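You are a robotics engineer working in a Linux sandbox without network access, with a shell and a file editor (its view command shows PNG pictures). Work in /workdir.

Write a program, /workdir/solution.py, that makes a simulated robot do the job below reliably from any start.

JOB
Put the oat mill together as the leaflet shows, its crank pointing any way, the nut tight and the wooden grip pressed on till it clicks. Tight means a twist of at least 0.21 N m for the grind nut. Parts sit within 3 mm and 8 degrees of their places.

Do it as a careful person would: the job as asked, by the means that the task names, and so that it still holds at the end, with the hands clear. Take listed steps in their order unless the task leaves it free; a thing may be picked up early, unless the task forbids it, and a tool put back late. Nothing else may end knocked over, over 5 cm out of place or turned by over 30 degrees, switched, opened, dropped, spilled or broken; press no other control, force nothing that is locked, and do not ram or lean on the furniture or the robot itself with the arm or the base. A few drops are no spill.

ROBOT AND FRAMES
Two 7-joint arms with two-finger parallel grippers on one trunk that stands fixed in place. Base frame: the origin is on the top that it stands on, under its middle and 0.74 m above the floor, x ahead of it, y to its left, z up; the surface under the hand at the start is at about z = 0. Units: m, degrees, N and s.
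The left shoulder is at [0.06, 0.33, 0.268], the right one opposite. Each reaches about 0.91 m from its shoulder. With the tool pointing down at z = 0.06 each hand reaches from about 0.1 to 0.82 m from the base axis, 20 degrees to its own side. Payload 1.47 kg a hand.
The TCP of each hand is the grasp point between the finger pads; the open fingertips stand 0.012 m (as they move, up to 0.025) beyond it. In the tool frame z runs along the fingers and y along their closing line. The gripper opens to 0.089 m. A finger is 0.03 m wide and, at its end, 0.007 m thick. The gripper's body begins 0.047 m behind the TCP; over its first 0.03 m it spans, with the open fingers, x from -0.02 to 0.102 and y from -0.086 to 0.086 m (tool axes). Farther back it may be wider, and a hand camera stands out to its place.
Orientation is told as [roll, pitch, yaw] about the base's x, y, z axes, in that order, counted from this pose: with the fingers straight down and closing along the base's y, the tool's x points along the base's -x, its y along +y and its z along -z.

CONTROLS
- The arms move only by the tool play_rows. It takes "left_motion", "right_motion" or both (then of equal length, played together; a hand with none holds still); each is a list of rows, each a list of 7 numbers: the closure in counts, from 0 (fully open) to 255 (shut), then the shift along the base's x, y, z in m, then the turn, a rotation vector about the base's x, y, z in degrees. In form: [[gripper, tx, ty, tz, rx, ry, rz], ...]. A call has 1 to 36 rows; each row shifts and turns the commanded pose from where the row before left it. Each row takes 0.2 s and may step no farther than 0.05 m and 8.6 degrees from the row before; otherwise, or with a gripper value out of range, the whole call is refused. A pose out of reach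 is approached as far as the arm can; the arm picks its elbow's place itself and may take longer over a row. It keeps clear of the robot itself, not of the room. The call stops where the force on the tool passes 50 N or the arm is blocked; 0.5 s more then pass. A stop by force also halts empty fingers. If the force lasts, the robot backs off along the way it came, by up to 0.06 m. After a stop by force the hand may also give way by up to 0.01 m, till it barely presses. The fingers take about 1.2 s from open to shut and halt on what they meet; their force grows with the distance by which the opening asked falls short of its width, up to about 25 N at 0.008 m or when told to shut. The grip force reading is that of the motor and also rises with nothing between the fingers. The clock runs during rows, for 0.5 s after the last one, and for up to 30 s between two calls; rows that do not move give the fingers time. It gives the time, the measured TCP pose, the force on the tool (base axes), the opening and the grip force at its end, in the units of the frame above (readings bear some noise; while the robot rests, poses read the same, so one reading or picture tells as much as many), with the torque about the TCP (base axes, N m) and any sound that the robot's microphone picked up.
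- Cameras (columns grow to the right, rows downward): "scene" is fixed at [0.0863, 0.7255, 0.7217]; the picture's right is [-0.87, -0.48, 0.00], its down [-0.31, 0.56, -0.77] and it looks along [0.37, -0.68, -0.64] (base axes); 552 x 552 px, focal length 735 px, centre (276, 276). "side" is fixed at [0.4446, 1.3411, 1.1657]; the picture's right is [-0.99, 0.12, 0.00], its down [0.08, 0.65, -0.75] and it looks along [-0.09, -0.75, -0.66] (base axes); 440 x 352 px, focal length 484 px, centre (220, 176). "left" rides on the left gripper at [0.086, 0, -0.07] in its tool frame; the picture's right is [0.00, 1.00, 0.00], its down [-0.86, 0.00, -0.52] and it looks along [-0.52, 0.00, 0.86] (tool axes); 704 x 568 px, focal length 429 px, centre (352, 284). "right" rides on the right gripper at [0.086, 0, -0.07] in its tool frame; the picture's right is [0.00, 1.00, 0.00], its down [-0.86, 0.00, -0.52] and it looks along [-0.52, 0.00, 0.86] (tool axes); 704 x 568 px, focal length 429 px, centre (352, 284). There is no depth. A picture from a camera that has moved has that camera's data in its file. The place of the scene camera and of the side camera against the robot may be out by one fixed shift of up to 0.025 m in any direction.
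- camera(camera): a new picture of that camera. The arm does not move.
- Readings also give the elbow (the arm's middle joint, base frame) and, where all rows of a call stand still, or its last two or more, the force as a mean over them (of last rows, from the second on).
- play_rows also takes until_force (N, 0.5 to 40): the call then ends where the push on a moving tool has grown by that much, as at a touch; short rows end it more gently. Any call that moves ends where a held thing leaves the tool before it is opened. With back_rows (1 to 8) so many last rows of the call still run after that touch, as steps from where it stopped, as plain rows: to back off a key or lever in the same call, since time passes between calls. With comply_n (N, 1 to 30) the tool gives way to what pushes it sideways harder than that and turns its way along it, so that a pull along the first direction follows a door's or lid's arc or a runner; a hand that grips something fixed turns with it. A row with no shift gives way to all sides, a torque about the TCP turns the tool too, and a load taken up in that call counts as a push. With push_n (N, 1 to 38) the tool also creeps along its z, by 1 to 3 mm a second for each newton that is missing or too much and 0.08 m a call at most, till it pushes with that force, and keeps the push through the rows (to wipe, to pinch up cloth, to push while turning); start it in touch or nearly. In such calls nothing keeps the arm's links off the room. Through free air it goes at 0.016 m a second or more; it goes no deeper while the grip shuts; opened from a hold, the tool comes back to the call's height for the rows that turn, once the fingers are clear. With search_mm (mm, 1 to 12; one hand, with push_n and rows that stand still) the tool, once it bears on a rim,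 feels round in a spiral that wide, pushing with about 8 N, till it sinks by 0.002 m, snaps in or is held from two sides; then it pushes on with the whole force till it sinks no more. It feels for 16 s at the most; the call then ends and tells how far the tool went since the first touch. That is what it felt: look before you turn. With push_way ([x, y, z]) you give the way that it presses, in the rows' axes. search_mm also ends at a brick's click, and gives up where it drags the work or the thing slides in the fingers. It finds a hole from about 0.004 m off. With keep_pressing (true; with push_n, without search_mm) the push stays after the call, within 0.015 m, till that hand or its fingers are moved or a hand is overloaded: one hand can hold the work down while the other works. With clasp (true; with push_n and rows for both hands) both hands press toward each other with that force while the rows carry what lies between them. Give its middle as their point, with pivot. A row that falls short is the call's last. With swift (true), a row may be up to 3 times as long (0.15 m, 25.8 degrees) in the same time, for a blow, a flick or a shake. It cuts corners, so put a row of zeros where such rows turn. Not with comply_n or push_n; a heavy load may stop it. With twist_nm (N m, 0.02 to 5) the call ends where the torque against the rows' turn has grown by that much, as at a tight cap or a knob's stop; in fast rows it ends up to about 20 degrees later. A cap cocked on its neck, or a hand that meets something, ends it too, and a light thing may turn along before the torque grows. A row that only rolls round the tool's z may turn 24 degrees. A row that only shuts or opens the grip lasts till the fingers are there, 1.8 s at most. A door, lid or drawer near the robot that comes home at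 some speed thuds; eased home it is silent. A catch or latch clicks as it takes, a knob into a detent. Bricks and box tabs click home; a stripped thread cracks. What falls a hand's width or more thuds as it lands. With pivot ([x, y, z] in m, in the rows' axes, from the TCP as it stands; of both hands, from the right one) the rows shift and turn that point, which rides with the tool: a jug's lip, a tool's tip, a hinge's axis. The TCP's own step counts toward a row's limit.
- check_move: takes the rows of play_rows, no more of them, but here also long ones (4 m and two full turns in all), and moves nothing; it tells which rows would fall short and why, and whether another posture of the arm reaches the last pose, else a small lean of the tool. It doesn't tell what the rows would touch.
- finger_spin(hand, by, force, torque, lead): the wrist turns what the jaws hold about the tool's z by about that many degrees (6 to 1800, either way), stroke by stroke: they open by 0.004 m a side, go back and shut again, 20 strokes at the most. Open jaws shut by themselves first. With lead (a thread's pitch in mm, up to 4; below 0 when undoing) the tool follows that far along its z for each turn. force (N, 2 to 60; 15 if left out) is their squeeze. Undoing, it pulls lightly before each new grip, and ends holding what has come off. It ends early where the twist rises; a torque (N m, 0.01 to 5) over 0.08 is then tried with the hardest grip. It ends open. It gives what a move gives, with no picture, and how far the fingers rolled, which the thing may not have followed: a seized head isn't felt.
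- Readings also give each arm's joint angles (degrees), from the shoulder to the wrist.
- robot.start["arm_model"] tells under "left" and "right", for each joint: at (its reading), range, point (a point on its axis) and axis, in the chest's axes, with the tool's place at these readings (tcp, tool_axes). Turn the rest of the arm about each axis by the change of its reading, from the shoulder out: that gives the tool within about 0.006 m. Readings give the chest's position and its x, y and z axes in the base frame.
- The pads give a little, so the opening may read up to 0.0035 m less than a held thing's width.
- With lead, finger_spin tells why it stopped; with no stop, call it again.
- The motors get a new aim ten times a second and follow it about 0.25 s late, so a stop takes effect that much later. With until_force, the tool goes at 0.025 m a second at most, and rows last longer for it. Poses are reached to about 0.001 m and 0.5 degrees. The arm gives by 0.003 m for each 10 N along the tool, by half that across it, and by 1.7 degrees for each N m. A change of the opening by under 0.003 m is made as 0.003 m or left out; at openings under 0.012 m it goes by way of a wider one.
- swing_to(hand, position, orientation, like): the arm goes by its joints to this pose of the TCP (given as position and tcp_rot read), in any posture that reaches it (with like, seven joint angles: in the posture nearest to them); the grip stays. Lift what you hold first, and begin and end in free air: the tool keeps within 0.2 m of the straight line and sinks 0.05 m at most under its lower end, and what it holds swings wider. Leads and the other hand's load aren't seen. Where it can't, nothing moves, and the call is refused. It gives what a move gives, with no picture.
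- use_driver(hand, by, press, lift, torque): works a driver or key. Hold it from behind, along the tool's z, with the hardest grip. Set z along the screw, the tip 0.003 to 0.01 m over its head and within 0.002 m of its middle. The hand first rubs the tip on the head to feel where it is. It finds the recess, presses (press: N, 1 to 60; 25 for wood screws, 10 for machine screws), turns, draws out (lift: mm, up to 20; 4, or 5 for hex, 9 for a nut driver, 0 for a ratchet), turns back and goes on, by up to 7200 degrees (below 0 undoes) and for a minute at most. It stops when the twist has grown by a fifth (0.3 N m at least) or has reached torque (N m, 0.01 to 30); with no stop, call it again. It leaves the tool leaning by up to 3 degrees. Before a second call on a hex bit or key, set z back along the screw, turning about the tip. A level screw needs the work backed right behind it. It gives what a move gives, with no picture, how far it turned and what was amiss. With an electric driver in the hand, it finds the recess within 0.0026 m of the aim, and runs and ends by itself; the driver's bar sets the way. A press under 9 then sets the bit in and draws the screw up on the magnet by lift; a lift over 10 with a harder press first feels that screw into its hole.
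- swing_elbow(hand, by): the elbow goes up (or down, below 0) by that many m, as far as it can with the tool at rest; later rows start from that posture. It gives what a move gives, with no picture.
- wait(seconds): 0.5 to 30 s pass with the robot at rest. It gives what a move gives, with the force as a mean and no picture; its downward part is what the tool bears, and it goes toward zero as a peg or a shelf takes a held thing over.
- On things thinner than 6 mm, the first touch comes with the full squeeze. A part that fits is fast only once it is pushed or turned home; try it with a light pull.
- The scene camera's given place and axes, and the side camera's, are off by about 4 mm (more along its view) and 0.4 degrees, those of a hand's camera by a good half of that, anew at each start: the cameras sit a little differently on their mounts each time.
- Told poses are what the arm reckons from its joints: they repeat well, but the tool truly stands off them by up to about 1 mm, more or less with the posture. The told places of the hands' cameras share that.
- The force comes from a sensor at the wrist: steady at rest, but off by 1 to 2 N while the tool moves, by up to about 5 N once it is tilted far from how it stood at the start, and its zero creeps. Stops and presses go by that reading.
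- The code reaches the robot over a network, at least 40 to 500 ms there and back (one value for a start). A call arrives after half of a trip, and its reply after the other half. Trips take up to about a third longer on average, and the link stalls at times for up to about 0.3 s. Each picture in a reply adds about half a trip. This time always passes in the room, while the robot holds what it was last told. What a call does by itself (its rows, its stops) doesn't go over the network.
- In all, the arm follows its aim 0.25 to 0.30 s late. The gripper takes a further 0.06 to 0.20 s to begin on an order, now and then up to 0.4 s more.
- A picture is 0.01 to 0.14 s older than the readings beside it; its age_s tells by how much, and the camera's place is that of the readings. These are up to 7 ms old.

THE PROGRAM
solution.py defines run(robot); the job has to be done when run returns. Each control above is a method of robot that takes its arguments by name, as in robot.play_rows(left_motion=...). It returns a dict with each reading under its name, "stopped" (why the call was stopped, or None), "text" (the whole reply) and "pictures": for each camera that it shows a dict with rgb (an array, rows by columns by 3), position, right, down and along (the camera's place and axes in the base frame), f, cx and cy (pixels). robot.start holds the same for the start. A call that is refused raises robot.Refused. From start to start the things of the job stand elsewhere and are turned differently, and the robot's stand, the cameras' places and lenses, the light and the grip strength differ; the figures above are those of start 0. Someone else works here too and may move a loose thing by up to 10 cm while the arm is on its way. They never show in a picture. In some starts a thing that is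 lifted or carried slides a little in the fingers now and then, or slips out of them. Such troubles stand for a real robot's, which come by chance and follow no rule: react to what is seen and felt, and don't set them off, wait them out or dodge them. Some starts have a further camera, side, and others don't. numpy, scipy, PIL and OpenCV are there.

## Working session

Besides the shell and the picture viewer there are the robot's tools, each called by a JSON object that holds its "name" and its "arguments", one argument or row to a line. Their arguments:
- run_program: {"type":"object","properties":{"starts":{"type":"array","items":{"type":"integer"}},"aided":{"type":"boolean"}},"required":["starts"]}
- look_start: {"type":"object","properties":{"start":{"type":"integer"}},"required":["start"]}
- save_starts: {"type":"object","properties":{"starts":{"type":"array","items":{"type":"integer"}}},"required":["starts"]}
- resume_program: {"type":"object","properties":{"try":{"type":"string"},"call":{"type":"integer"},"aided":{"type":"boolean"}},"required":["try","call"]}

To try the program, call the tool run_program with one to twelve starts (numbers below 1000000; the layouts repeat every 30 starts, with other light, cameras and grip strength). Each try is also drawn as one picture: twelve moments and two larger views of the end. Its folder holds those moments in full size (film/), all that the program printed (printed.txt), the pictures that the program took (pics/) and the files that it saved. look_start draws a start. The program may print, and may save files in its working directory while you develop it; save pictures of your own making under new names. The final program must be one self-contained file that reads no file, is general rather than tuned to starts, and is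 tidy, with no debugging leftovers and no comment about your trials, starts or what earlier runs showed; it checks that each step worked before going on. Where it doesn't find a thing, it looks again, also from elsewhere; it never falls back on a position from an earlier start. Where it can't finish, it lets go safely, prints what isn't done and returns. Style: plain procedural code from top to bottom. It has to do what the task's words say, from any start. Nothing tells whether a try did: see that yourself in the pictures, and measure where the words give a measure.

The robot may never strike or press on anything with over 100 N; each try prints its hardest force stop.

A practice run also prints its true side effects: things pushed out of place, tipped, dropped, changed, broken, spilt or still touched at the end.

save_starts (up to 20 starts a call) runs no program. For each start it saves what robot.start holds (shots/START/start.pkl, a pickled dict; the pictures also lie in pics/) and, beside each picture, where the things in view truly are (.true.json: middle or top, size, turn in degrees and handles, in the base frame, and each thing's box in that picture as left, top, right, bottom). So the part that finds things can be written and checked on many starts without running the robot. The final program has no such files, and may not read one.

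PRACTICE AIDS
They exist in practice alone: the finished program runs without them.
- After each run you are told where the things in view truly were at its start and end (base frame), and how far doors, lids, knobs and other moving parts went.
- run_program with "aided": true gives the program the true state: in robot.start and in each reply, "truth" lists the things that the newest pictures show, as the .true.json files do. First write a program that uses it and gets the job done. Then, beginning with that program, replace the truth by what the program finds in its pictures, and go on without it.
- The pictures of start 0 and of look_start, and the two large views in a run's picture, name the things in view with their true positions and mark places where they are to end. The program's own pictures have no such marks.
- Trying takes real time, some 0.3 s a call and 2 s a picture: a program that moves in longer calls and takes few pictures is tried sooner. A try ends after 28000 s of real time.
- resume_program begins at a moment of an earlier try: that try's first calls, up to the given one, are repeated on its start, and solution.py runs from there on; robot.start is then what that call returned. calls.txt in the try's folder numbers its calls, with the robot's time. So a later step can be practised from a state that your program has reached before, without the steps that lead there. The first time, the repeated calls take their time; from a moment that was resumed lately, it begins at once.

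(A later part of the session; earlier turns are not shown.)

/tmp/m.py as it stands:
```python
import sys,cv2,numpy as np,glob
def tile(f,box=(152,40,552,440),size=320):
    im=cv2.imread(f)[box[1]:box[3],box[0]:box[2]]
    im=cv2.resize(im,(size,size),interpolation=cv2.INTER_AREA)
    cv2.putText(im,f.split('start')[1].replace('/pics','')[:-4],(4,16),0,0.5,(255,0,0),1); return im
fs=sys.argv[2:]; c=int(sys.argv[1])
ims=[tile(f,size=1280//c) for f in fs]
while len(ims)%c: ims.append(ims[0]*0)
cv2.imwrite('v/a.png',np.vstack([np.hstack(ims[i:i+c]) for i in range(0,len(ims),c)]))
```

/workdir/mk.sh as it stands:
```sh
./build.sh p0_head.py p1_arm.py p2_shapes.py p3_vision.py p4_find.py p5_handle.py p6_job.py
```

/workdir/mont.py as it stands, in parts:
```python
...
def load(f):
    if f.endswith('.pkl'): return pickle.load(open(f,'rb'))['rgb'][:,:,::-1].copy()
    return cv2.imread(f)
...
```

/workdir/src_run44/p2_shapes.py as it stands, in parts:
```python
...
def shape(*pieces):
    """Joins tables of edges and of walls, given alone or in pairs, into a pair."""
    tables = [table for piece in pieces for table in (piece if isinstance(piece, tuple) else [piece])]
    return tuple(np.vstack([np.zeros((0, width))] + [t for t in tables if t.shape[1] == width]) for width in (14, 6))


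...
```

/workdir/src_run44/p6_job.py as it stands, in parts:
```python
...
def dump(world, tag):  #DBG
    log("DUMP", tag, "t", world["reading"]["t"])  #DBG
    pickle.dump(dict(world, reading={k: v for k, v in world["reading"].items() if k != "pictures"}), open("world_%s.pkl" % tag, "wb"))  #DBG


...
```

View /workdir/v/a.png

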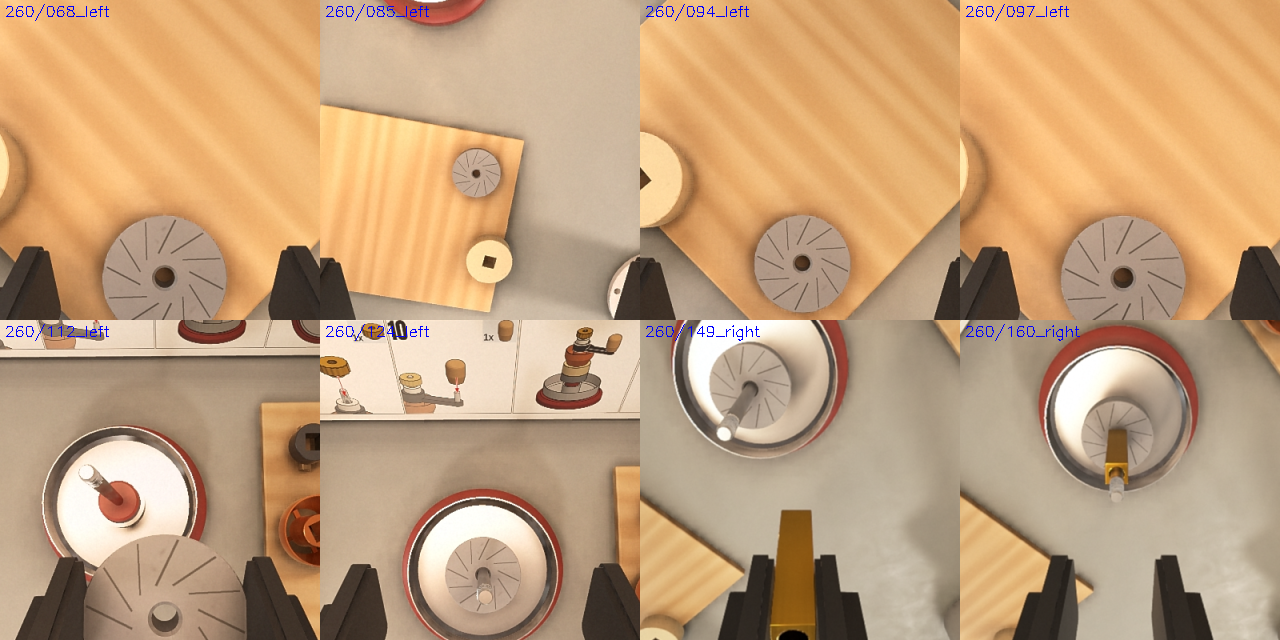

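```bash
cd /workdir && F=""; for s in 258 263 265; do F="$F $(ls runs/046_start$s/pics/*_left.png | tail -5 | tr '\n' ' ')"; done; python3 /tmp/m.py 5 $F; grep -n -i -E "either way|both ways|symmetr|alike|reversible" solution.py | cut -c1-200
```

```text
597:# many turns of it look alike (0: round), "held" the radius and the heights at which the fingers may take it.
652:REVERSIBLE = ("sleeve", "runner", "collar")
1123:        alike = (rotations[:, :, 2] @ rotations[k, :, 2] > 0.9) | (len(results) > 2)
1124:        rough[alike & (np.linalg.norm(positions - positions[k], axis=1) < 0.011)] = 0
1510:    poses = [pose] + [turned_over(name, pose)] * (name in REVERSIBLE)
1546:    costs = np.array([grasp["cost"] + sum(3.0 for _, tool in world["misses"] if are_alike(tool, grasp["tool"]))
1570:def are_alike(tool, other):
1578:    alike = [other for other in grasps if are_alike(other["tool"], grasp["tool"]) and other["cost"] < grasp["cost"] + 2.5]
1579:    if not alike or grasps[0]["least"] < grasp["least"] - 3:
1581:    return min(alike, key=lambda other: other["cost"] + np.linalg.norm(difference(other["tool"], grasp["tool"])[3:]) * 5)
```

View /workdir/v/a.png

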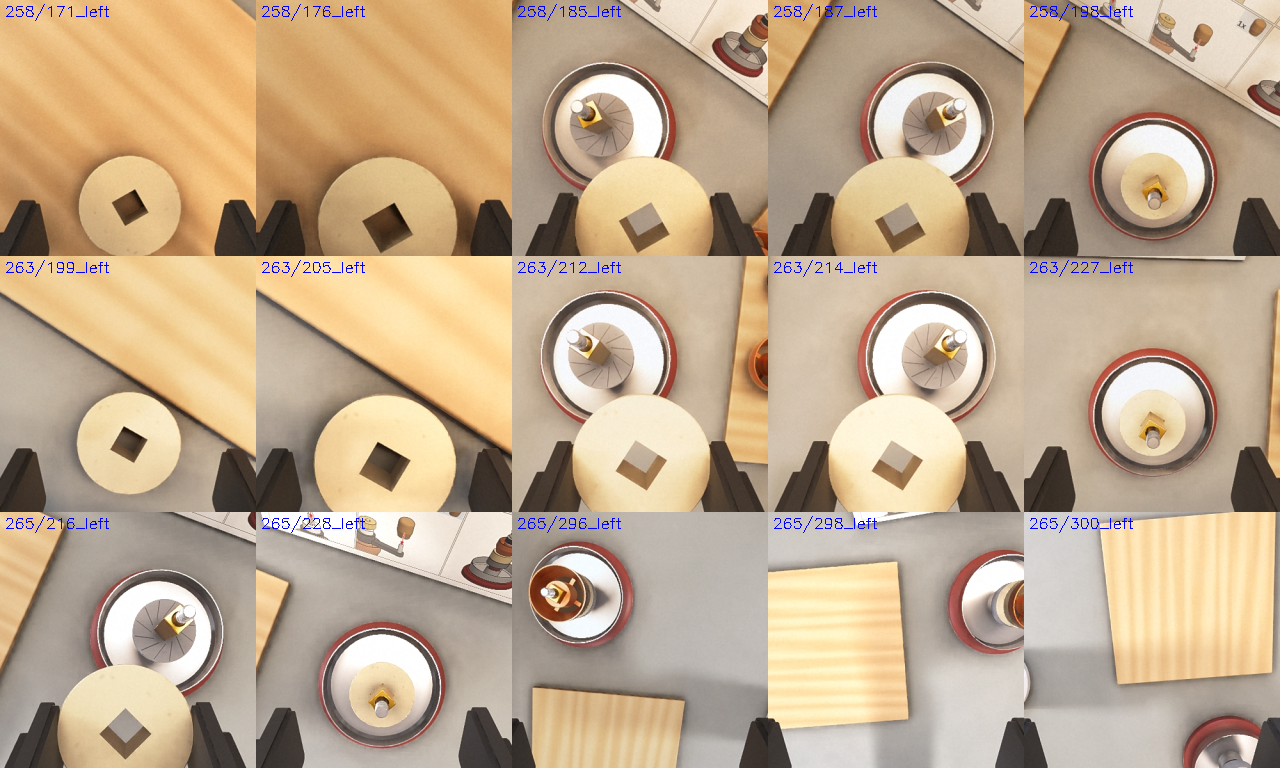

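```bash
cd /workdir && ls runs/046_start258/film; python3 - <<'E'
import cv2,glob,numpy as np
for f in sorted(glob.glob('/workdir/runs/046_start258/film/*.png')):
    im=cv2.imread(f).astype(int)
    if im.shape[0]!=im.shape[1]: continue
    k=im.shape[0]/200
    sub=im[int(122*k):int(136*k),int(95*k):int(142*k)]
    m=(sub[...,2]>1.8*sub[...,1])&(sub[...,2]>50)
    ys,xs=np.nonzero(m)
    print(f.split('/')[-1],im.shape,xs.min() if len(xs) else None,xs.max() if len(xs) else None,ys.max() if len(xs) else None)
E
sed -n 295,406p runs/046_start258/calls.txt | awk '{printf "%s:%s:%s ", $1,$2,$4} END {print ""}'
```

```text
00_0s.png
01_55s.png
02_101s.png
03_130s.png
04_167s.png
05_210s.png
06_298s.png
07_387s.png
08_482s.png
09_606s.png
10_921s.png
11_1059s.png
295:672.2:play_rows 296:672.5:camera 297:677.3:check_move 298:678.4:play_rows 299:680.6:play_rows 300:681.9:play_rows 301:682.2:camera 302:684.0:play_rows 303:685.7:play_rows 304:687.9:play_rows 305:689.6:swing_to 306:691.7:swing_to 307:693.1:swing_to 308:693.4:check_move 309:693.7:camera 310:695.5:play_rows 311:695.8:camera 312:698.9:play_rows 313:699.9:play_rows 314:702.1:play_rows 315:703.9:play_rows 316:710.6:play_rows 317:712.0:play_rows 318:765.2:finger_spin 319:766.3:play_rows 320:819.8:finger_spin 321:820.9:play_rows 322:874.4:finger_spin 323:875.6:play_rows 324:892.1:finger_spin 325:893.9:play_rows 326:894.2:camera 327:897.3:swing_to 328:899.6:swing_to 329:902.0:swing_to 330:903.9:play_rows 331:904.2:camera 332:907.7:swing_to 333:910.5:swing_to 334:910.8:camera 335:913.8:swing_to 336:914.2:camera 337:915.7:check_move 338:917.5:play_rows 339:917.8:camera 340:920.5:check_move 341:921.6:play_rows 342:923.9:play_rows 343:924.9:play_rows 344:925.2:camera 345:927.0:play_rows 346:928.7:play_rows 347:930.7:play_rows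 348:931.0:camera 349:934.2:swing_to 350:936.0:swing_to 351:937.7:swing_to 352:939.4:swing_to 353:941.0:swing_to 354:942.8:swing_to 355:944.5:swing_to 356:945.9:play_rows 357:947.8:play_rows 358:950.3:play_rows 359:951.7:play_rows 360:953.8:play_rows 361:954.0:camera 362:970.8:play_rows 363:972.2:swing_to 364:973.9:swing_to 365:975.3:swing_to 366:975.7:camera 367:987.8:check_move 368:989.5:play_rows 369:989.8:camera 370:1003.5:check_move 371:1004.6:play_rows 372:1006.8:play_rows 373:1007.8:play_rows 374:1008.1:camera 375:1010.1:play_rows 376:1011.9:play_rows 377:1014.1:play_rows 378:1016.1:swing_to 379:1016.5:check_move 380:1016.8:camera 381:1018.6:play_rows 382:1019.0:camera 383:1021.2:play_rows 384:1022.7:play_rows 385:1025.7:play_rows 386:1027.0:play_rows 387:1029.2:play_rows 388:1030.8:play_rows 389:1032.7:play_rows 390:1033.0:camera 391:1034.6:swing_to 392:1035.0:camera 393:1037.3:play_rows 394:1038.8:play_rows 395:1041.2:play_rows 396:1042.6:play_rows 397:1044.1:play_rows 398:1045.5:play_rows 399:1047.0:play_rows 400:1048.4:play_rows 401:1050.6:play_rows 402:1052.7:play_rows 403:1054.0:play_rows 404:1056.2:play_rows 405:1056.6:camera 406:1058.9:swing_to 
```

```bash
cd /workdir && python3 - <<'E'
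import cv2,glob,numpy as np
ims=[]
for f in sorted(glob.glob('/workdir/runs/046_start258/film/*.png')):
    im=cv2.imread(f); h,w=im.shape[:2]
    x0=(w-h)//2; k=h/200
    sub=im[int(85*k):int(140*k),x0+int(92*k):x0+int(147*k)]
    sub=cv2.resize(sub,(320,320),interpolation=cv2.INTER_CUBIC)
    s=sub.astype(int); m=(s[...,2]>1.9*s[...,1])&(s[...,2]>40); m[:215]=0
    ys,xs=np.nonzero(m)
    print(f.split('/')[-1],im.shape,xs.min(),xs.max(),ys.max())
E
```

```text
00_0s.png (400, 640, 3) 53 253 278
01_55s.png (400, 640, 3) 53 252 277
02_101s.png (400, 640, 3) 53 252 277
03_130s.png (400, 640, 3) 53 252 277
04_167s.png (400, 640, 3) 53 252 277
05_210s.png (400, 640, 3) 53 252 277
06_298s.png (400, 640, 3) 53 252 277
07_387s.png (400, 640, 3) 53 251 277
08_482s.png (400, 640, 3) 53 251 277
09_606s.png (400, 640, 3) 53 251 277
10_921s.png (400, 640, 3) 53 252 277
11_1059s.png (400, 640, 3) 47 246 275
```

```bash
cd /workdir && P=runs/046_start258/pics; sed -i 's/box=(152,40,552,440)/box=(68,0,636,568)/' /tmp/m.py; python3 /tmp/m.py 3 $P/326_right.png $P/380_right.png $P/382_right.png $P/390_right.png $P/392_right.png $P/405_right.png; cat $P/392_right.json; echo; cat $P/405_right.json; cat res.sh; ls x_* 2>/dev/null
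```

```text
#!/bin/bash
# res.sh RUN TAG [experiment file] : builds solution.py to resume from world_TAG.pkl; prints the call number
./mk.sh
[ -n "$3" ] && cat src/$3 >> solution.py
python3 - "$1" "$2" <<'P'
import sys,glob,base64,zlib,pickle
d=[x for x in glob.glob("/workdir/runs/%03d_*"%int(sys.argv[1].split(":")[0])) if ":" not in sys.argv[1] or x.endswith("start"+sys.argv[1].split(":")[1])][0]
b=open(d+'/world_%s.pkl'%sys.argv[2],'rb').read()
open('/workdir/solution.py','a').write('import base64,zlib\nRESUME=zlib.decompress(base64.b64decode(%r))\n'%base64.b64encode(zlib.compress(b)))
t=pickle.loads(b)['reading']['t']
L=[l.split() for l in open(d+'/calls.txt') if l.strip() and l.split()[0].isdigit()]
print(d,'t',t,[' '.join(l) for l in L if abs(float(l[1])-t)<0.7])
P[ WARN:0@0.010] global loadsave.cpp:275 findDecoder imread_('runs/046_start258/pics/326_right.png'): can't open/read file: check file path/integrity
Traceback (most recent call last):
  File "/tmp/m.py", line 7, in <module>
    ims=[tile(f,size=1280//c) for f in fs]
         ~~~~^^^^^^^^^^^^^^^^
  File "/tmp/m.py", line 3, in tile
    im=cv2.imread(f)[box[1]:box[3],box[0]:box[2]]
       ~~~~~~~~~~~~~^^^^^^^^^^^^^^^^^^^^^^^^^^^^^
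TypeError: 'NoneType' object is not subscriptable
cat: runs/046_start258/pics/392_right.json: No such file or directory
cat: runs/046_start258/pics/405_right.json: No such file or directory
```

View /workdir/v/a.png

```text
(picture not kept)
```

```bash
cd /workdir && python3 /tmp/m.py 3 $(ls runs/046_start258/pics/*_right.png | tail -6); for f in $(ls runs/046_start258/pics/*_right.json | tail -5); do echo $f; cut -c1-300 $f | tr -d '\n ' | cut -c1-260; echo; done
```

```text
runs/046_start258/pics/427_right.json
{"position":[0.3673,-0.0886,0.2871],"right":[-0.9669,-0.2554,-0.0066],"down":[-0.2217,0.8258,0.5185],"along":[-0.127,0.5028,-0.8551],"f":429.4,"cx":352.0,"cy":284.0,"age_s":0.028}

runs/046_start258/pics/429_right.json
{"position":[0.4312,-0.072,0.2868],"right":[-0.9669,-0.2553,-0.0069],"down":[-0.2217,0.8259,0.5184],"along":[-0.1267,0.5027,-0.8551],"f":429.4,"cx":352.0,"cy":284.0,"age_s":0.023}

runs/046_start258/pics/438_right.json
{"position":[0.4237,-0.1275,0.2992],"right":[-0.9668,-0.2554,-0.0002],"down":[-0.2185,0.8267,0.5186],"along":[-0.1323,0.5015,-0.855],"f":429.4,"cx":352.0,"cy":284.0,"age_s":0.046}

runs/046_start258/pics/440_right.json
{"position":[0.4243,-0.1262,0.2954],"right":[-0.9669,-0.2553,0.0004],"down":[-0.2181,0.8267,0.5187],"along":[-0.1328,0.5014,-0.855],"f":429.4,"cx":352.0,"cy":284.0,"age_s":0.05}

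runs/046_start258/pics/453_right.json
{"position":[0.4239,-0.1262,0.37],"right":[-0.9668,-0.2555,-0.0098],"down":[-0.2233,0.825,0.519],"along":[-0.1246,0.504,-0.8547],"f":429.4,"cx":352.0,"cy":284.0,"age_s":0.041}
```

View /workdir/v/a.png

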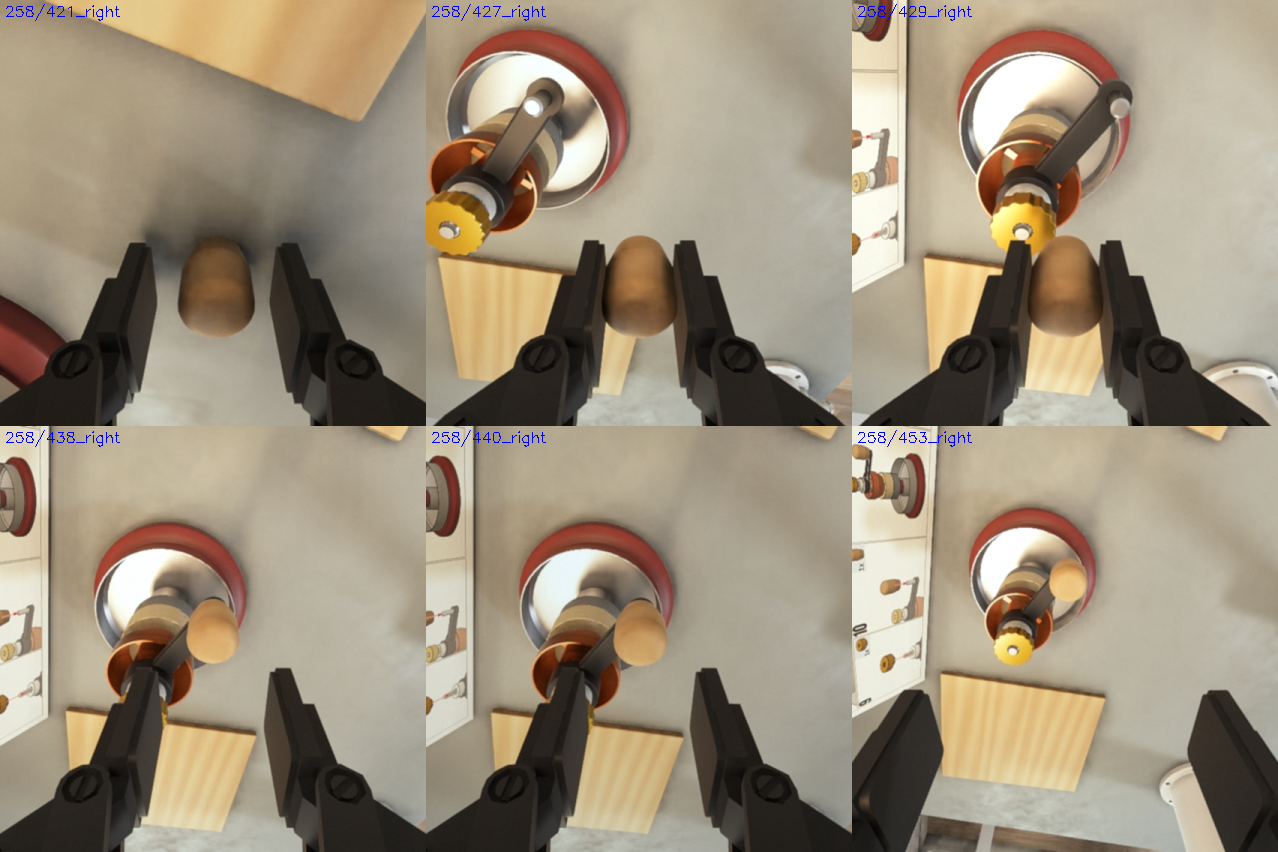

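```bash
cd /workdir && python3 - <<'E'
import cv2,json,glob,numpy as np
fs=sorted(glob.glob('runs/046_start258/pics/*_right.png'))[-14:]
ims=[]
for f in fs:
    c=json.load(open(f[:-4]+'.json')); im=cv2.imread(f)
    M=np.array([c['right'],c['down'],c['along']]); 
    def pr(P):
        q=(P-c['position'])@M.T; return q[:,:2]/q[:,2:]*c['f']+[c['cx'],c['cy']]
    a=np.linspace(0,2*np.pi,120)
    for ctr,col in (((.422,.018),(0,200,0)),((.4285,.0142),(255,0,0))):
        for p in pr(np.c_[ctr[0]+.062*np.cos(a),ctr[1]+.062*np.sin(a),a*0+.044]): cv2.circle(im,tuple(int(x) for x in p),1,col,-1)
    cv2.putText(im,f.split('/')[-1],(5,25),0,.9,(255,0,0),2)
    ims.append(cv2.resize(im,(440,355),interpolation=cv2.INTER_AREA))
ims=ims[:10]+ims[-2:]
cv2.imwrite('v/a.png',np.vstack([np.hstack(ims[i:i+3]) for i in range(0,12,3)]))
E
```

```text
(no output)
```

View /workdir/v/a.png

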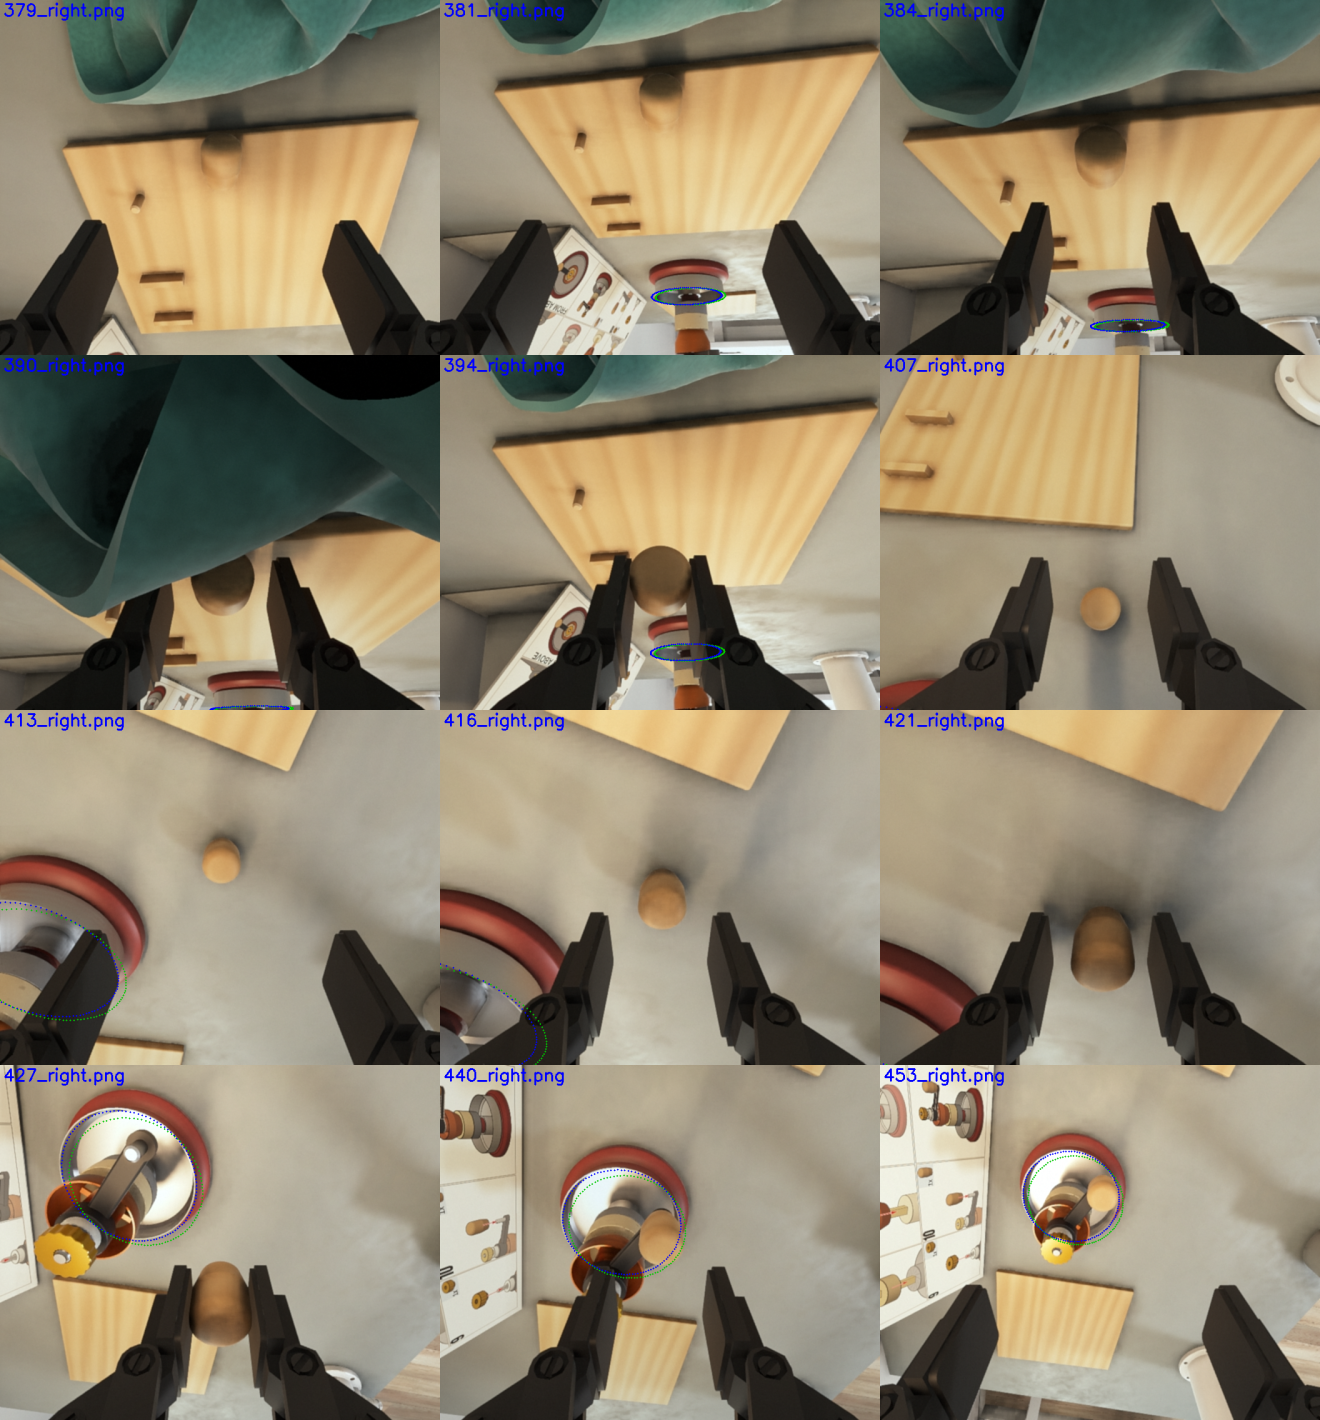

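```bash
cd /workdir && python3 - <<'E'
import cv2,json,glob,numpy as np
fs=['runs/046_start258/pics/%d_right.png'%n for n in (407,413)]
ims=[]
for f in fs:
    c=json.load(open(f[:-4]+'.json')); im=cv2.imread(f); print(c)
    M=np.array([c['right'],c['down'],c['along']]); 
    def pr(P):
        q=(P-c['position'])@M.T; return q[:,:2]/q[:,2:]*c['f']+[c['cx'],c['cy']]
    a=np.linspace(0,2*np.pi,240)
    for ctr,col in (((.422,.018),(0,200,0)),((.4285,.0142),(255,0,0))):
        for p in pr(np.c_[ctr[0]+.074*np.cos(a),ctr[1]+.074*np.sin(a),a*0+.002]): cv2.circle(im,tuple(int(x) for x in p),1,col,-1)
    ims.append(im[200:568,0:400])
cv2.imwrite('v/a.png',np.hstack(ims))
E
grep -n -A32 "^def solids_of" solution.py; grep -n -A30 "^def swing(" solution.py
```

```text
{'position': [0.3097, -0.0768, 0.2069], 'right': [-1.0, -0.0003, -0.0044], 'down': [0.0014, 0.9213, -0.389], 'along': [0.0041, -0.389, -0.9213], 'f': 429.4, 'cx': 352.0, 'cy': 284.0, 'age_s': 0.028}
{'position': [0.3319, -0.1791, 0.1894], 'right': [-0.9664, -0.2571, -0.006], 'down': [-0.223, 0.8262, 0.5174], 'along': [-0.1281, 0.5013, -0.8557], 'f': 429.4, 'cx': 352.0, 'cy': 284.0, 'age_s': 0.022}
1203:def solids_of(world, *but):
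1204-    """Everything that is to be kept clear of, except the parts named."""
1205-    return world["room"] + world["holders"] + part_solids(world, *but)
1206-
1207-
1208-def read_room(world, pictures):
1209-    """Finds the boards, the leaflet and the cloth; gives the boards as fitted bodies, or None if something is missing."""
1210-    every = pictures["left"] + pictures["right"]
1211-    world["grey"] = {hand: table_grey(pictures[hand]) for hand in HANDS}
1212-    boards = [find_flat(world, "board", BOARD, grid((0, 0), 0.1, 0.1, 0.05) + 0.01 * EZ, pictures[hand],
1213-                        grid((0.35, -0.28 * SIDE[hand]), 0.16, 0.24, 0.007), range(-18, 19, 3)) for hand in HANDS]
1214-    if None in boards:
1215-        return None
1216-    fit(world, boards, [0.006, 0.006, 0.004, 0.003, 0.002, 0.002], calibrate=True)
1217-    world["boards"] = [board["pose"] for board in boards]
1218-    middle = np.mean([position for position, _ in world["boards"]], 0)
1219-    paper = np.array([y * EY + up * LEAFLET_SLOPE for y in np.linspace(-0.2, 0.2, 21) for up in (0.006, 0.03)])
1220-    leaflet = find_flat(world, "leaflet", LEAFLET, paper, every, grid(middle + 0.16 * EX, 0.05, 0.15, 0.005), (-3, 0, 3))
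1221-    if leaflet is None:
1222-        return None
1223-    sheet = block(LEAFLET_SLOPE * 0.15 + np.cross(EY, LEAFLET_SLOPE) * 0.1, upright_to(LEAFLET_SLOPE), (0.2, 0.43, 0.31))
1224-    wall_x, wall_y = leaflet["pose"][0][0] + 0.19, world["boards"][1][0][1] - 0.33
1225-    world["room"] = fixed_solids() + placed([sheet], leaflet["pose"], 0.002) + [
1226-        block((wall_x + 0.5, 0, 0.5), np.eye(3), (1, 3, 2)), block((0.3, wall_y - 0.5, 0.5), np.eye(3), (3, 1, 2)),
1227-        block((wall_x + 0.25, 0, 1.2), np.eye(3), (1, 3, 1))]
1228-    world["room"] += [block(position + 0.005 * EZ, R, BOARD_SIZE) for position, R in world["boards"]]
1229-    world["clutter"] = clutter_of(leaflet["pose"])
1230-    world["off table"] = [block((0.3, middle[1] + 1.02, 0), np.eye(3), (3, 1, 1)), block((-0.55, 0, 0), np.eye(3), (1, 3, 1))]
1231-    world["holders"] = placed(HOLDERS, world["boards"][1])
1232-    world["cloth"] = find_cloth(world, every, grid(middle, 0.3, 0.6, 0.018))
1233-    return boards
1234-
1235-
418:def swing(robot, world, hand, path):
419-    """Follows a list of postures in short swings; tells whether it arrived. A goal that the arm shuns is noted."""
420-    world["parked"].discard(hand)
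421-    for goal in path:
422-        start = joints_of(world, hand)
423-        count = math.ceil(np.max(np.abs(goal - start) / (40, 40, 40, 40, 55, 55, 100)))
424-        for joints in np.linspace(start, goal, count + 1)[1:]:
425-            if not swing_step(robot, world, hand, joints):
426-                world["barred"][hand] += [path[-1]] * (not world["reading"]["stopped"])
427-                return False
428-    return True
429-
430-
431-def plan(world, hand, routes, costs, balls, solids):
432-    """The best route that the arm can reach and follow, as (cost, index, postures that lead to it), or None."""
433-    order, ranked = np.argsort(costs), []
434-    for batch in np.split(order[:330], (30, 90, 190)):
435-        if len(batch) and not (len(ranked) > 2 and ranked[0][0] < costs[batch[0]] + 1.0):
436-            found = best_postures(world, hand, [routes[k] for k in batch], np.asarray(costs)[batch], balls, solids, 4)
437-            ranked = sorted(ranked + [(cost, batch[k], posture) for cost, k, posture in found], key=lambda r: r[0])
438-    for cost, index, posture in ranked[:6]:
439-        path = joint_path(world, hand, posture, balls, solids)
440-        if path:
441-            return cost, index, path
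442-    return None
443-
444-
445-def closure_for(opening):
446-    return int(np.clip(round(255 * (1 - opening / FULL_OPENING)), 0, 255))
447-
448-
```

View /workdir/v/a.png

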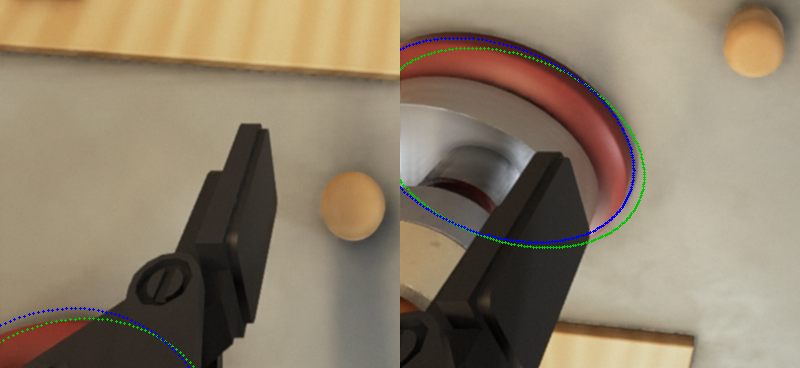

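```bash
cd /workdir && cp solution.py release_run46.py && cat > solution.py <<'E'
import pickle
def run(robot):
    s = robot.start
    print({k: s[k] for k in s if k.startswith("right_") or k in ("stopped", "heard")})
    robot.camera(camera="scene")
    robot.camera(camera="right")
    pickle.dump({k: v for k, v in s.items() if k != "pictures"}, open("state.pkl", "wb"))
E
```

```text
(no output)
```

{"name": "resume_program", "arguments": {
  "try": "046_start258",
  "call": 362
}}

```text
start 258: the program ran to its end; ended at 972 s after 2 calls; force stops 0; side effects: mill crank is still touched; picture: runs/047_start258/film.png
truly, at the start (base frame, m): mill stand middle [0.422, 0.018, 0.085], turned -60.0 degrees; flour pan middle [0.466, 0.388, 0.023], turned -62.0 degrees; grey bed stone middle [0.284, 0.254, 0.019], turned -86.0 degrees; square drive sleeve middle [0.464, -0.363, 0.044], turned -95.0 degrees; beige runner stone middle [0.289, 0.334, 0.021], turned -23.0 degrees; copper hopper middle [0.401, -0.183, 0.026], turned -177.0 degrees; black crank middle [0.473, -0.243, 0.033], turned -95.0 degrees; white collar middle [0.295, -0.247, 0.015], turned 144.0 degrees; grind nut middle [0.258, -0.188, 0.008], turned 46.0 degrees; wooden grip middle [0.401, -0.392, 0.023], turned 80.0 degrees; parts board middle [0.396, 0.295, 0.005], turned -86.0 degrees; parts board middle [0.394, -0.288, 0.013], turned -95.0 degrees; oat mill leaflet middle [0.643, 0.0, 0.133], turned -90.0 degrees; teal washcloth middle [0.355, -0.48, 0.023], its own corners [[0.35, -0.489, 0.003], [0.463, -0.502, 0.005], [0.404, -0.533, 0.036], [0.226, -0.507, 0.003]], 26% lying open
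truly, at the end (base frame, m): mill stand middle [0.428, 0.021, 0.089], turned -57.0 degrees; flour pan middle [0.427, 0.019, 0.035], turned -117.0 degrees; grey bed stone middle [0.427, 0.02, 0.069], turned -56.0 degrees; square drive sleeve middle [0.43, 0.023, 0.112], turned -26.0 degrees; beige runner stone middle [0.429, 0.021, 0.089], turned -26.0 degrees; copper hopper middle [0.43, 0.023, 0.116], turned 154.0 degrees; black crank middle [0.417, 0.0, 0.146], turned -118.0 degrees; white collar middle [0.431, 0.025, 0.152], turned 145.0 degrees; grind nut middle [0.431, 0.025, 0.164], turned -56.0 degrees; wooden grip middle [0.31, -0.098, 0.016], turned 111.0 degrees; parts board middle [0.394, -0.288, 0.013], turned -95.0 degrees; oat mill leaflet middle [0.643, 0.0, 0.133], turned -90.0 degrees; teal washcloth middle [0.355, -0.48, 0.023], its own corners [[0.35, -0.489, 0.003], [0.463, -0.502, 0.005], [0.404, -0.533, 0.036], [0.226, -0.507, 0.003]], 26% lying open; parts board middle [0.396, 0.295, 0.005], turned -86.0 degrees
{'stopped': None, 'right_position': [0.3068, -0.0908, 0.095], 'right_tcp_rot': [-0.3, 54.1, 88.1], 'right_force': [-9.1, -11.4, -0.9], 'right_mean force': [-7.47, -7.61, -0.56], 'right_torque': [0.42, -0.3, -0.51], 'right_grip_width': 0.0861, 'right_grip_force': 0.0, 'right_joint angles': [107.7, 39.6, -53.0, 114.4, -0.8, 85.6, 140.7], 'right_elbow': [0.0359, -0.1161, 0.474]}
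```

{"name": "resume_program", "arguments": {
  "try": "046_start258",
  "call": 363
}}

```text
start 258: the program ran to its end; ended at 973 s after 2 calls; force stops 0; side effects: none; picture: runs/048_start258/film.png
truly, at the start (base frame, m): mill stand middle [0.422, 0.018, 0.085], turned -60.0 degrees; flour pan middle [0.466, 0.388, 0.023], turned -62.0 degrees; grey bed stone middle [0.284, 0.254, 0.019], turned -86.0 degrees; square drive sleeve middle [0.464, -0.363, 0.044], turned -95.0 degrees; beige runner stone middle [0.289, 0.334, 0.021], turned -23.0 degrees; copper hopper middle [0.401, -0.183, 0.026], turned -177.0 degrees; black crank middle [0.473, -0.243, 0.033], turned -95.0 degrees; white collar middle [0.295, -0.247, 0.015], turned 144.0 degrees; grind nut middle [0.258, -0.188, 0.008], turned 46.0 degrees; wooden grip middle [0.401, -0.392, 0.023], turned 80.0 degrees; parts board middle [0.396, 0.295, 0.005], turned -86.0 degrees; parts board middle [0.394, -0.288, 0.013], turned -95.0 degrees; oat mill leaflet middle [0.643, 0.0, 0.133], turned -90.0 degrees; teal washcloth middle [0.355, -0.48, 0.023], its own corners [[0.35, -0.489, 0.003], [0.463, -0.502, 0.005], [0.404, -0.533, 0.036], [0.226, -0.507, 0.003]], 26% lying open
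truly, at the end (base frame, m): mill stand middle [0.428, 0.014, 0.085], turned -54.0 degrees; flour pan middle [0.429, 0.015, 0.031], turned -114.0 degrees; grey bed stone middle [0.428, 0.014, 0.065], turned -53.0 degrees; beige runner stone middle [0.429, 0.014, 0.085], turned -23.0 degrees; copper hopper middle [0.429, 0.015, 0.112], turned 157.0 degrees; black crank middle [0.417, -0.011, 0.14], turned -115.0 degrees; white collar middle [0.429, 0.014, 0.148], turned 148.0 degrees; grind nut middle [0.428, 0.014, 0.16], turned -53.0 degrees; wooden grip middle [0.31, -0.098, 0.016], turned 111.0 degrees; parts board middle [0.394, -0.288, 0.013], turned -95.0 degrees; teal washcloth middle [0.355, -0.48, 0.023], its own corners [[0.35, -0.489, 0.003], [0.463, -0.502, 0.005], [0.404, -0.533, 0.036], [0.226, -0.507, 0.003]], 26% lying open; oat mill leaflet middle [0.643, 0.0, 0.133], turned -90.0 degrees
{'stopped': None, 'right_position': [0.293, -0.1826, 0.0716], 'right_tcp_rot': [12.9, 51.1, 91.2], 'right_force': [-0.7, 0.6, 0.5], 'right_torque': [-0.02, -0.08, 0.09], 'right_grip_width': 0.0888, 'right_grip_force': 0.1, 'right_joint angles': [96.8, 27.1, -48.4, 130.0, -4.8, 78.2, 141.0], 'right_elbow': [0.08, -0.162, 0.5129]}
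```

{"name": "resume_program", "arguments": {
  "try": "046_start258",
  "call": 364
}}

```text
start 258: the program ran to its end; ended at 975 s after 2 calls; force stops 0; side effects: none; picture: runs/049_start258/film.png
truly, at the start (base frame, m): mill stand middle [0.422, 0.018, 0.085], turned -60.0 degrees; flour pan middle [0.466, 0.388, 0.023], turned -62.0 degrees; grey bed stone middle [0.284, 0.254, 0.019], turned -86.0 degrees; square drive sleeve middle [0.464, -0.363, 0.044], turned -95.0 degrees; beige runner stone middle [0.289, 0.334, 0.021], turned -23.0 degrees; copper hopper middle [0.401, -0.183, 0.026], turned -177.0 degrees; black crank middle [0.473, -0.243, 0.033], turned -95.0 degrees; white collar middle [0.295, -0.247, 0.015], turned 144.0 degrees; grind nut middle [0.258, -0.188, 0.008], turned 46.0 degrees; wooden grip middle [0.401, -0.392, 0.023], turned 80.0 degrees; parts board middle [0.396, 0.295, 0.005], turned -86.0 degrees; parts board middle [0.394, -0.288, 0.013], turned -95.0 degrees; oat mill leaflet middle [0.643, 0.0, 0.133], turned -90.0 degrees; teal washcloth middle [0.355, -0.48, 0.023], its own corners [[0.35, -0.489, 0.003], [0.463, -0.502, 0.005], [0.404, -0.533, 0.036], [0.226, -0.507, 0.003]], 26% lying open
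truly, at the end (base frame, m): mill stand middle [0.428, 0.014, 0.085], turned -54.0 degrees; flour pan middle [0.429, 0.015, 0.031], turned -114.0 degrees; grey bed stone middle [0.428, 0.014, 0.065], turned -53.0 degrees; beige runner stone middle [0.429, 0.014, 0.085], turned -23.0 degrees; copper hopper middle [0.429, 0.015, 0.112], turned 157.0 degrees; black crank middle [0.417, -0.011, 0.14], turned -115.0 degrees; white collar middle [0.429, 0.014, 0.148], turned 148.0 degrees; grind nut middle [0.428, 0.014, 0.16], turned -53.0 degrees; wooden grip middle [0.31, -0.098, 0.016], turned 111.0 degrees; parts board middle [0.394, -0.288, 0.013], turned -95.0 degrees; oat mill leaflet middle [0.643, 0.0, 0.133], turned -90.0 degrees; teal washcloth middle [0.355, -0.48, 0.023], its own corners [[0.35, -0.489, 0.003], [0.463, -0.502, 0.005], [0.404, -0.533, 0.036], [0.226, -0.507, 0.003]], 26% lying open
{'stopped': None, 'right_position': [0.4177, -0.1944, 0.1364], 'right_tcp_rot': [4.5, 13.4, 81.9], 'right_force': [-1.1, 0.4, 0.8], 'right_torque': [-0.06, -0.17, 0.04], 'right_grip_width': 0.0888, 'right_grip_force': 0.1, 'right_joint angles': [74.9, -1.4, -49.4, 132.6, -11.1, 60.1, 130.8], 'right_elbow': [0.106, -0.314, 0.5619]}
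```

{"name": "resume_program", "arguments": {
  "try": "046_start258",
  "call": 365
}}

```text
start 258: the program ran to its end; ended at 976 s after 2 calls; force stops 0; side effects: none; picture: runs/050_start258/film.png
truly, at the start (base frame, m): mill stand middle [0.422, 0.018, 0.085], turned -60.0 degrees; flour pan middle [0.466, 0.388, 0.023], turned -62.0 degrees; grey bed stone middle [0.284, 0.254, 0.019], turned -86.0 degrees; square drive sleeve middle [0.464, -0.363, 0.044], turned -95.0 degrees; beige runner stone middle [0.289, 0.334, 0.021], turned -23.0 degrees; copper hopper middle [0.401, -0.183, 0.026], turned -177.0 degrees; black crank middle [0.473, -0.243, 0.033], turned -95.0 degrees; white collar middle [0.295, -0.247, 0.015], turned 144.0 degrees; grind nut middle [0.258, -0.188, 0.008], turned 46.0 degrees; wooden grip middle [0.401, -0.392, 0.023], turned 80.0 degrees; parts board middle [0.396, 0.295, 0.005], turned -86.0 degrees; parts board middle [0.394, -0.288, 0.013], turned -95.0 degrees; oat mill leaflet middle [0.643, 0.0, 0.133], turned -90.0 degrees; teal washcloth middle [0.355, -0.48, 0.023], its own corners [[0.35, -0.489, 0.003], [0.463, -0.502, 0.005], [0.404, -0.533, 0.036], [0.226, -0.507, 0.003]], 26% lying open
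truly, at the end (base frame, m): mill stand middle [0.428, 0.014, 0.085], turned -54.0 degrees; flour pan middle [0.429, 0.015, 0.031], turned -114.0 degrees; grey bed stone middle [0.428, 0.014, 0.065], turned -53.0 degrees; beige runner stone middle [0.429, 0.014, 0.085], turned -23.0 degrees; copper hopper middle [0.429, 0.015, 0.112], turned 157.0 degrees; black crank middle [0.417, -0.011, 0.14], turned -115.0 degrees; white collar middle [0.429, 0.014, 0.148], turned 148.0 degrees; grind nut middle [0.428, 0.014, 0.16], turned -53.0 degrees; wooden grip middle [0.31, -0.098, 0.016], turned 111.0 degrees; parts board middle [0.394, -0.288, 0.013], turned -95.0 degrees; oat mill leaflet middle [0.643, 0.0, 0.133], turned -90.0 degrees; teal washcloth middle [0.355, -0.48, 0.023], its own corners [[0.35, -0.489, 0.003], [0.463, -0.502, 0.005], [0.404, -0.533, 0.036], [0.226, -0.507, 0.003]], 26% lying open; parts board middle [0.396, 0.295, 0.005], turned -86.0 degrees
{'stopped': None, 'right_position': [0.3093, -0.0968, 0.1199], 'right_tcp_rot': [-0.3, 0.1, 105.1], 'right_force': [-0.7, 0.4, 1.0], 'right_torque': [-0.06, -0.12, 0.0], 'right_grip_width': 0.0888, 'right_grip_force': 0.1, 'right_joint angles': [66.5, -16.4, -23.9, 152.0, -9.9, 43.3, 125.7], 'right_elbow': [0.065, -0.372, 0.5629]}
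```

```bash
cd /workdir && cp solution.py probe.py && cp release_run46.py solution.py
```

```text
(no output)
```

```bash
cd /workdir && grep -n -E "set_fingers|OPEN_HAND" solution.py | cut -c1-170; sed -n 445,530p solution.py
```

```text
449:def set_fingers(robot, world, hand, opening):
456:        set_fingers(robot, world, hand, opening)
1238:OPEN_HAND, SHUT_HAND = hand_spheres(FULL_OPENING), hand_spheres(0)
1260:    return go(robot, world, hand, routes, np.array([0, 0, 0, 0.5, 0.5]), OPEN_HAND, solids) is not None
1619:            free = np.flatnonzero(room_for(tools, OPEN_HAND, solids) > 0.012)
1621:            if len(free) and go(robot, world, hand, [[tools[k]] for k in free], total[free], OPEN_HAND, solids) is not None:
1879:    set_fingers(robot, world, hand, 0)
1981:    set_fingers(robot, world, hand, world["held"]["width"] + margin)
2195:        if go(robot, world, hand, routes, np.zeros(len(routes)), OPEN_HAND, solids_of(world)) is not None:
2202:    set_fingers(robot, world, hand, 0)
2214:    set_fingers(robot, world, hand, FULL_OPENING)
2270:        set_fingers(robot, world, held["hand"], gape_for(held["name"]))
def closure_for(opening):
    return int(np.clip(round(255 * (1 - opening / FULL_OPENING)), 0, 255))


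def set_fingers(robot, world, hand, opening):
    world["closure"][hand] = closure_for(opening)
    play(robot, world, hand, [[world["closure"][hand], 0, 0, 0, 0, 0, 0]])


def set_opening(robot, world, hand, opening):
    if world["closure"][hand] != closure_for(opening):
        set_fingers(robot, world, hand, opening)


def new_world(robot):
    models = {}
    for hand in HANDS:
        told = robot.start["arm_model"][hand]
        model = {key: np.array(told[key], float) for key in ("at", "range", "point", "axis", "tcp", "tool_axes")}
        model["axis"] = unit(model["axis"])
        model["chest"] = np.array(robot.start["chest position"], float)
        models[hand] = model
    world = {"model": models, "reading": robot.start, "heard": "", "closure": {hand: 0 for hand in HANDS},
             "mount": {hand: (np.zeros(3), np.eye(3)) for hand in HANDS}, "boards": [], "poses": {}, "mill": ["stand"],
             "false leads": {}, "last seen": {}, "fast": set(), "parked": set(), "held": None,
             "barred": {hand: [] for hand in HANDS}, "misses": [], "tried from": [], "room": fixed_solids(), "holders": []}
    world["aim"] = {hand: tool_pose(world, hand) for hand in HANDS}
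    return world


# ---------------------------------------------------------------- what the things look like
# A shape is a table of edge samples (point, tangent, the normals of the two faces that meet there,
# whether the edge is sharp, its weight) and a table of samples of round walls, whose outline depends on the view.

def ring(radius, z, below, above, sharp=True, weight=1.0, x=0.0, count=None):
    """A circular edge; below and above are its faces' normals as (outward, upward)."""
    count = count or int(np.clip(radius * 1300, 10, 44))
    a = (np.arange(count) + 0.5) * 2 * np.pi / count
    out = np.stack([np.cos(a), np.sin(a), 0 * a], 1)
    normals = [unit(n[0] * out + n[1] * EZ) for n in (below, above)]
    return np.hstack([radius * out + (x, 0, z), np.cross(EZ, out), *normals, np.tile([sharp, weight], (count, 1))])


def line(a, b, normal, other=None, count=4, weight=1.0):
    """A straight sharp edge."""
    a, b = np.array(a, float), np.array(b, float)
    points = a + ((np.arange(count) + 0.5) / count)[:, None] * (b - a)
    rest = [*unit(b - a), *normal, *(normal if other is None else other), True, weight]
    return np.hstack([points, np.tile(rest, (count, 1))])


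def square(half_x, half_y, z, normal, count=3, walls=False):
    corners = [(half_x, half_y, z), (-half_x, half_y, z), (-half_x, -half_y, z), (half_x, -half_y, z)]
    return np.vstack([line(corners[k], corners[(k + 1) % 4], normal, wall if walls else None, count)
                      for k, wall in enumerate((EY, -EX, -EY, EX))])


def lathe(profile, soft=(), x=0.0, spacing=0.005, weight=1.0):
    """Edges and walls of a turned body; the profile lists (radius, z) upward and soft names its rounded corners."""
    profile = np.array(profile, float)
    steps = np.diff(profile, axis=0)
    normals = [(0, -1), *unit(np.stack([steps[:, 1], -steps[:, 0]], 1)), (0, 1)]
    edges = [ring(r, z, normals[k], normals[k + 1], k not in soft, weight, x) for k, (r, z) in enumerate(profile)]
    walls = []
    for start, step, normal in zip(profile, steps, normals[1:]):
        count = int(round(np.linalg.norm(step) / spacing))
        walls += [(x, *(start + step * (k + 0.5) / count), *normal, weight) for k in range(count)]
    return np.vstack(edges), np.reshape(walls, (-1, 6))


def shape(*pieces):
    """Joins tables of edges and of walls, given alone or in pairs, into a pair."""
    tables = [table for piece in pieces for table in (piece if isinstance(piece, tuple) else [piece])]
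    return tuple(np.vstack([np.zeros((0, width))] + [t for t in tables if t.shape[1] == width]) for width in (14, 6))


def face_ring(radius, z, facing=1, **options):
    """A circle drawn on a face that looks up (1) or down (-1)."""
    return ring(radius, z, (0, facing), (0, facing), **options)


def prism(half_x, half_y, low, high, count):
    uprights = [line((x * half_x, y * half_y, low), (x * half_x, y * half_y, high), x * EX, y * EY, count)
                for x in (-1, 1) for y in (-1, 1)]
    return np.vstack([square(half_x, half_y, high, EZ, walls=True), square(half_x, half_y, low, -EZ, walls=True), *uprights])
```

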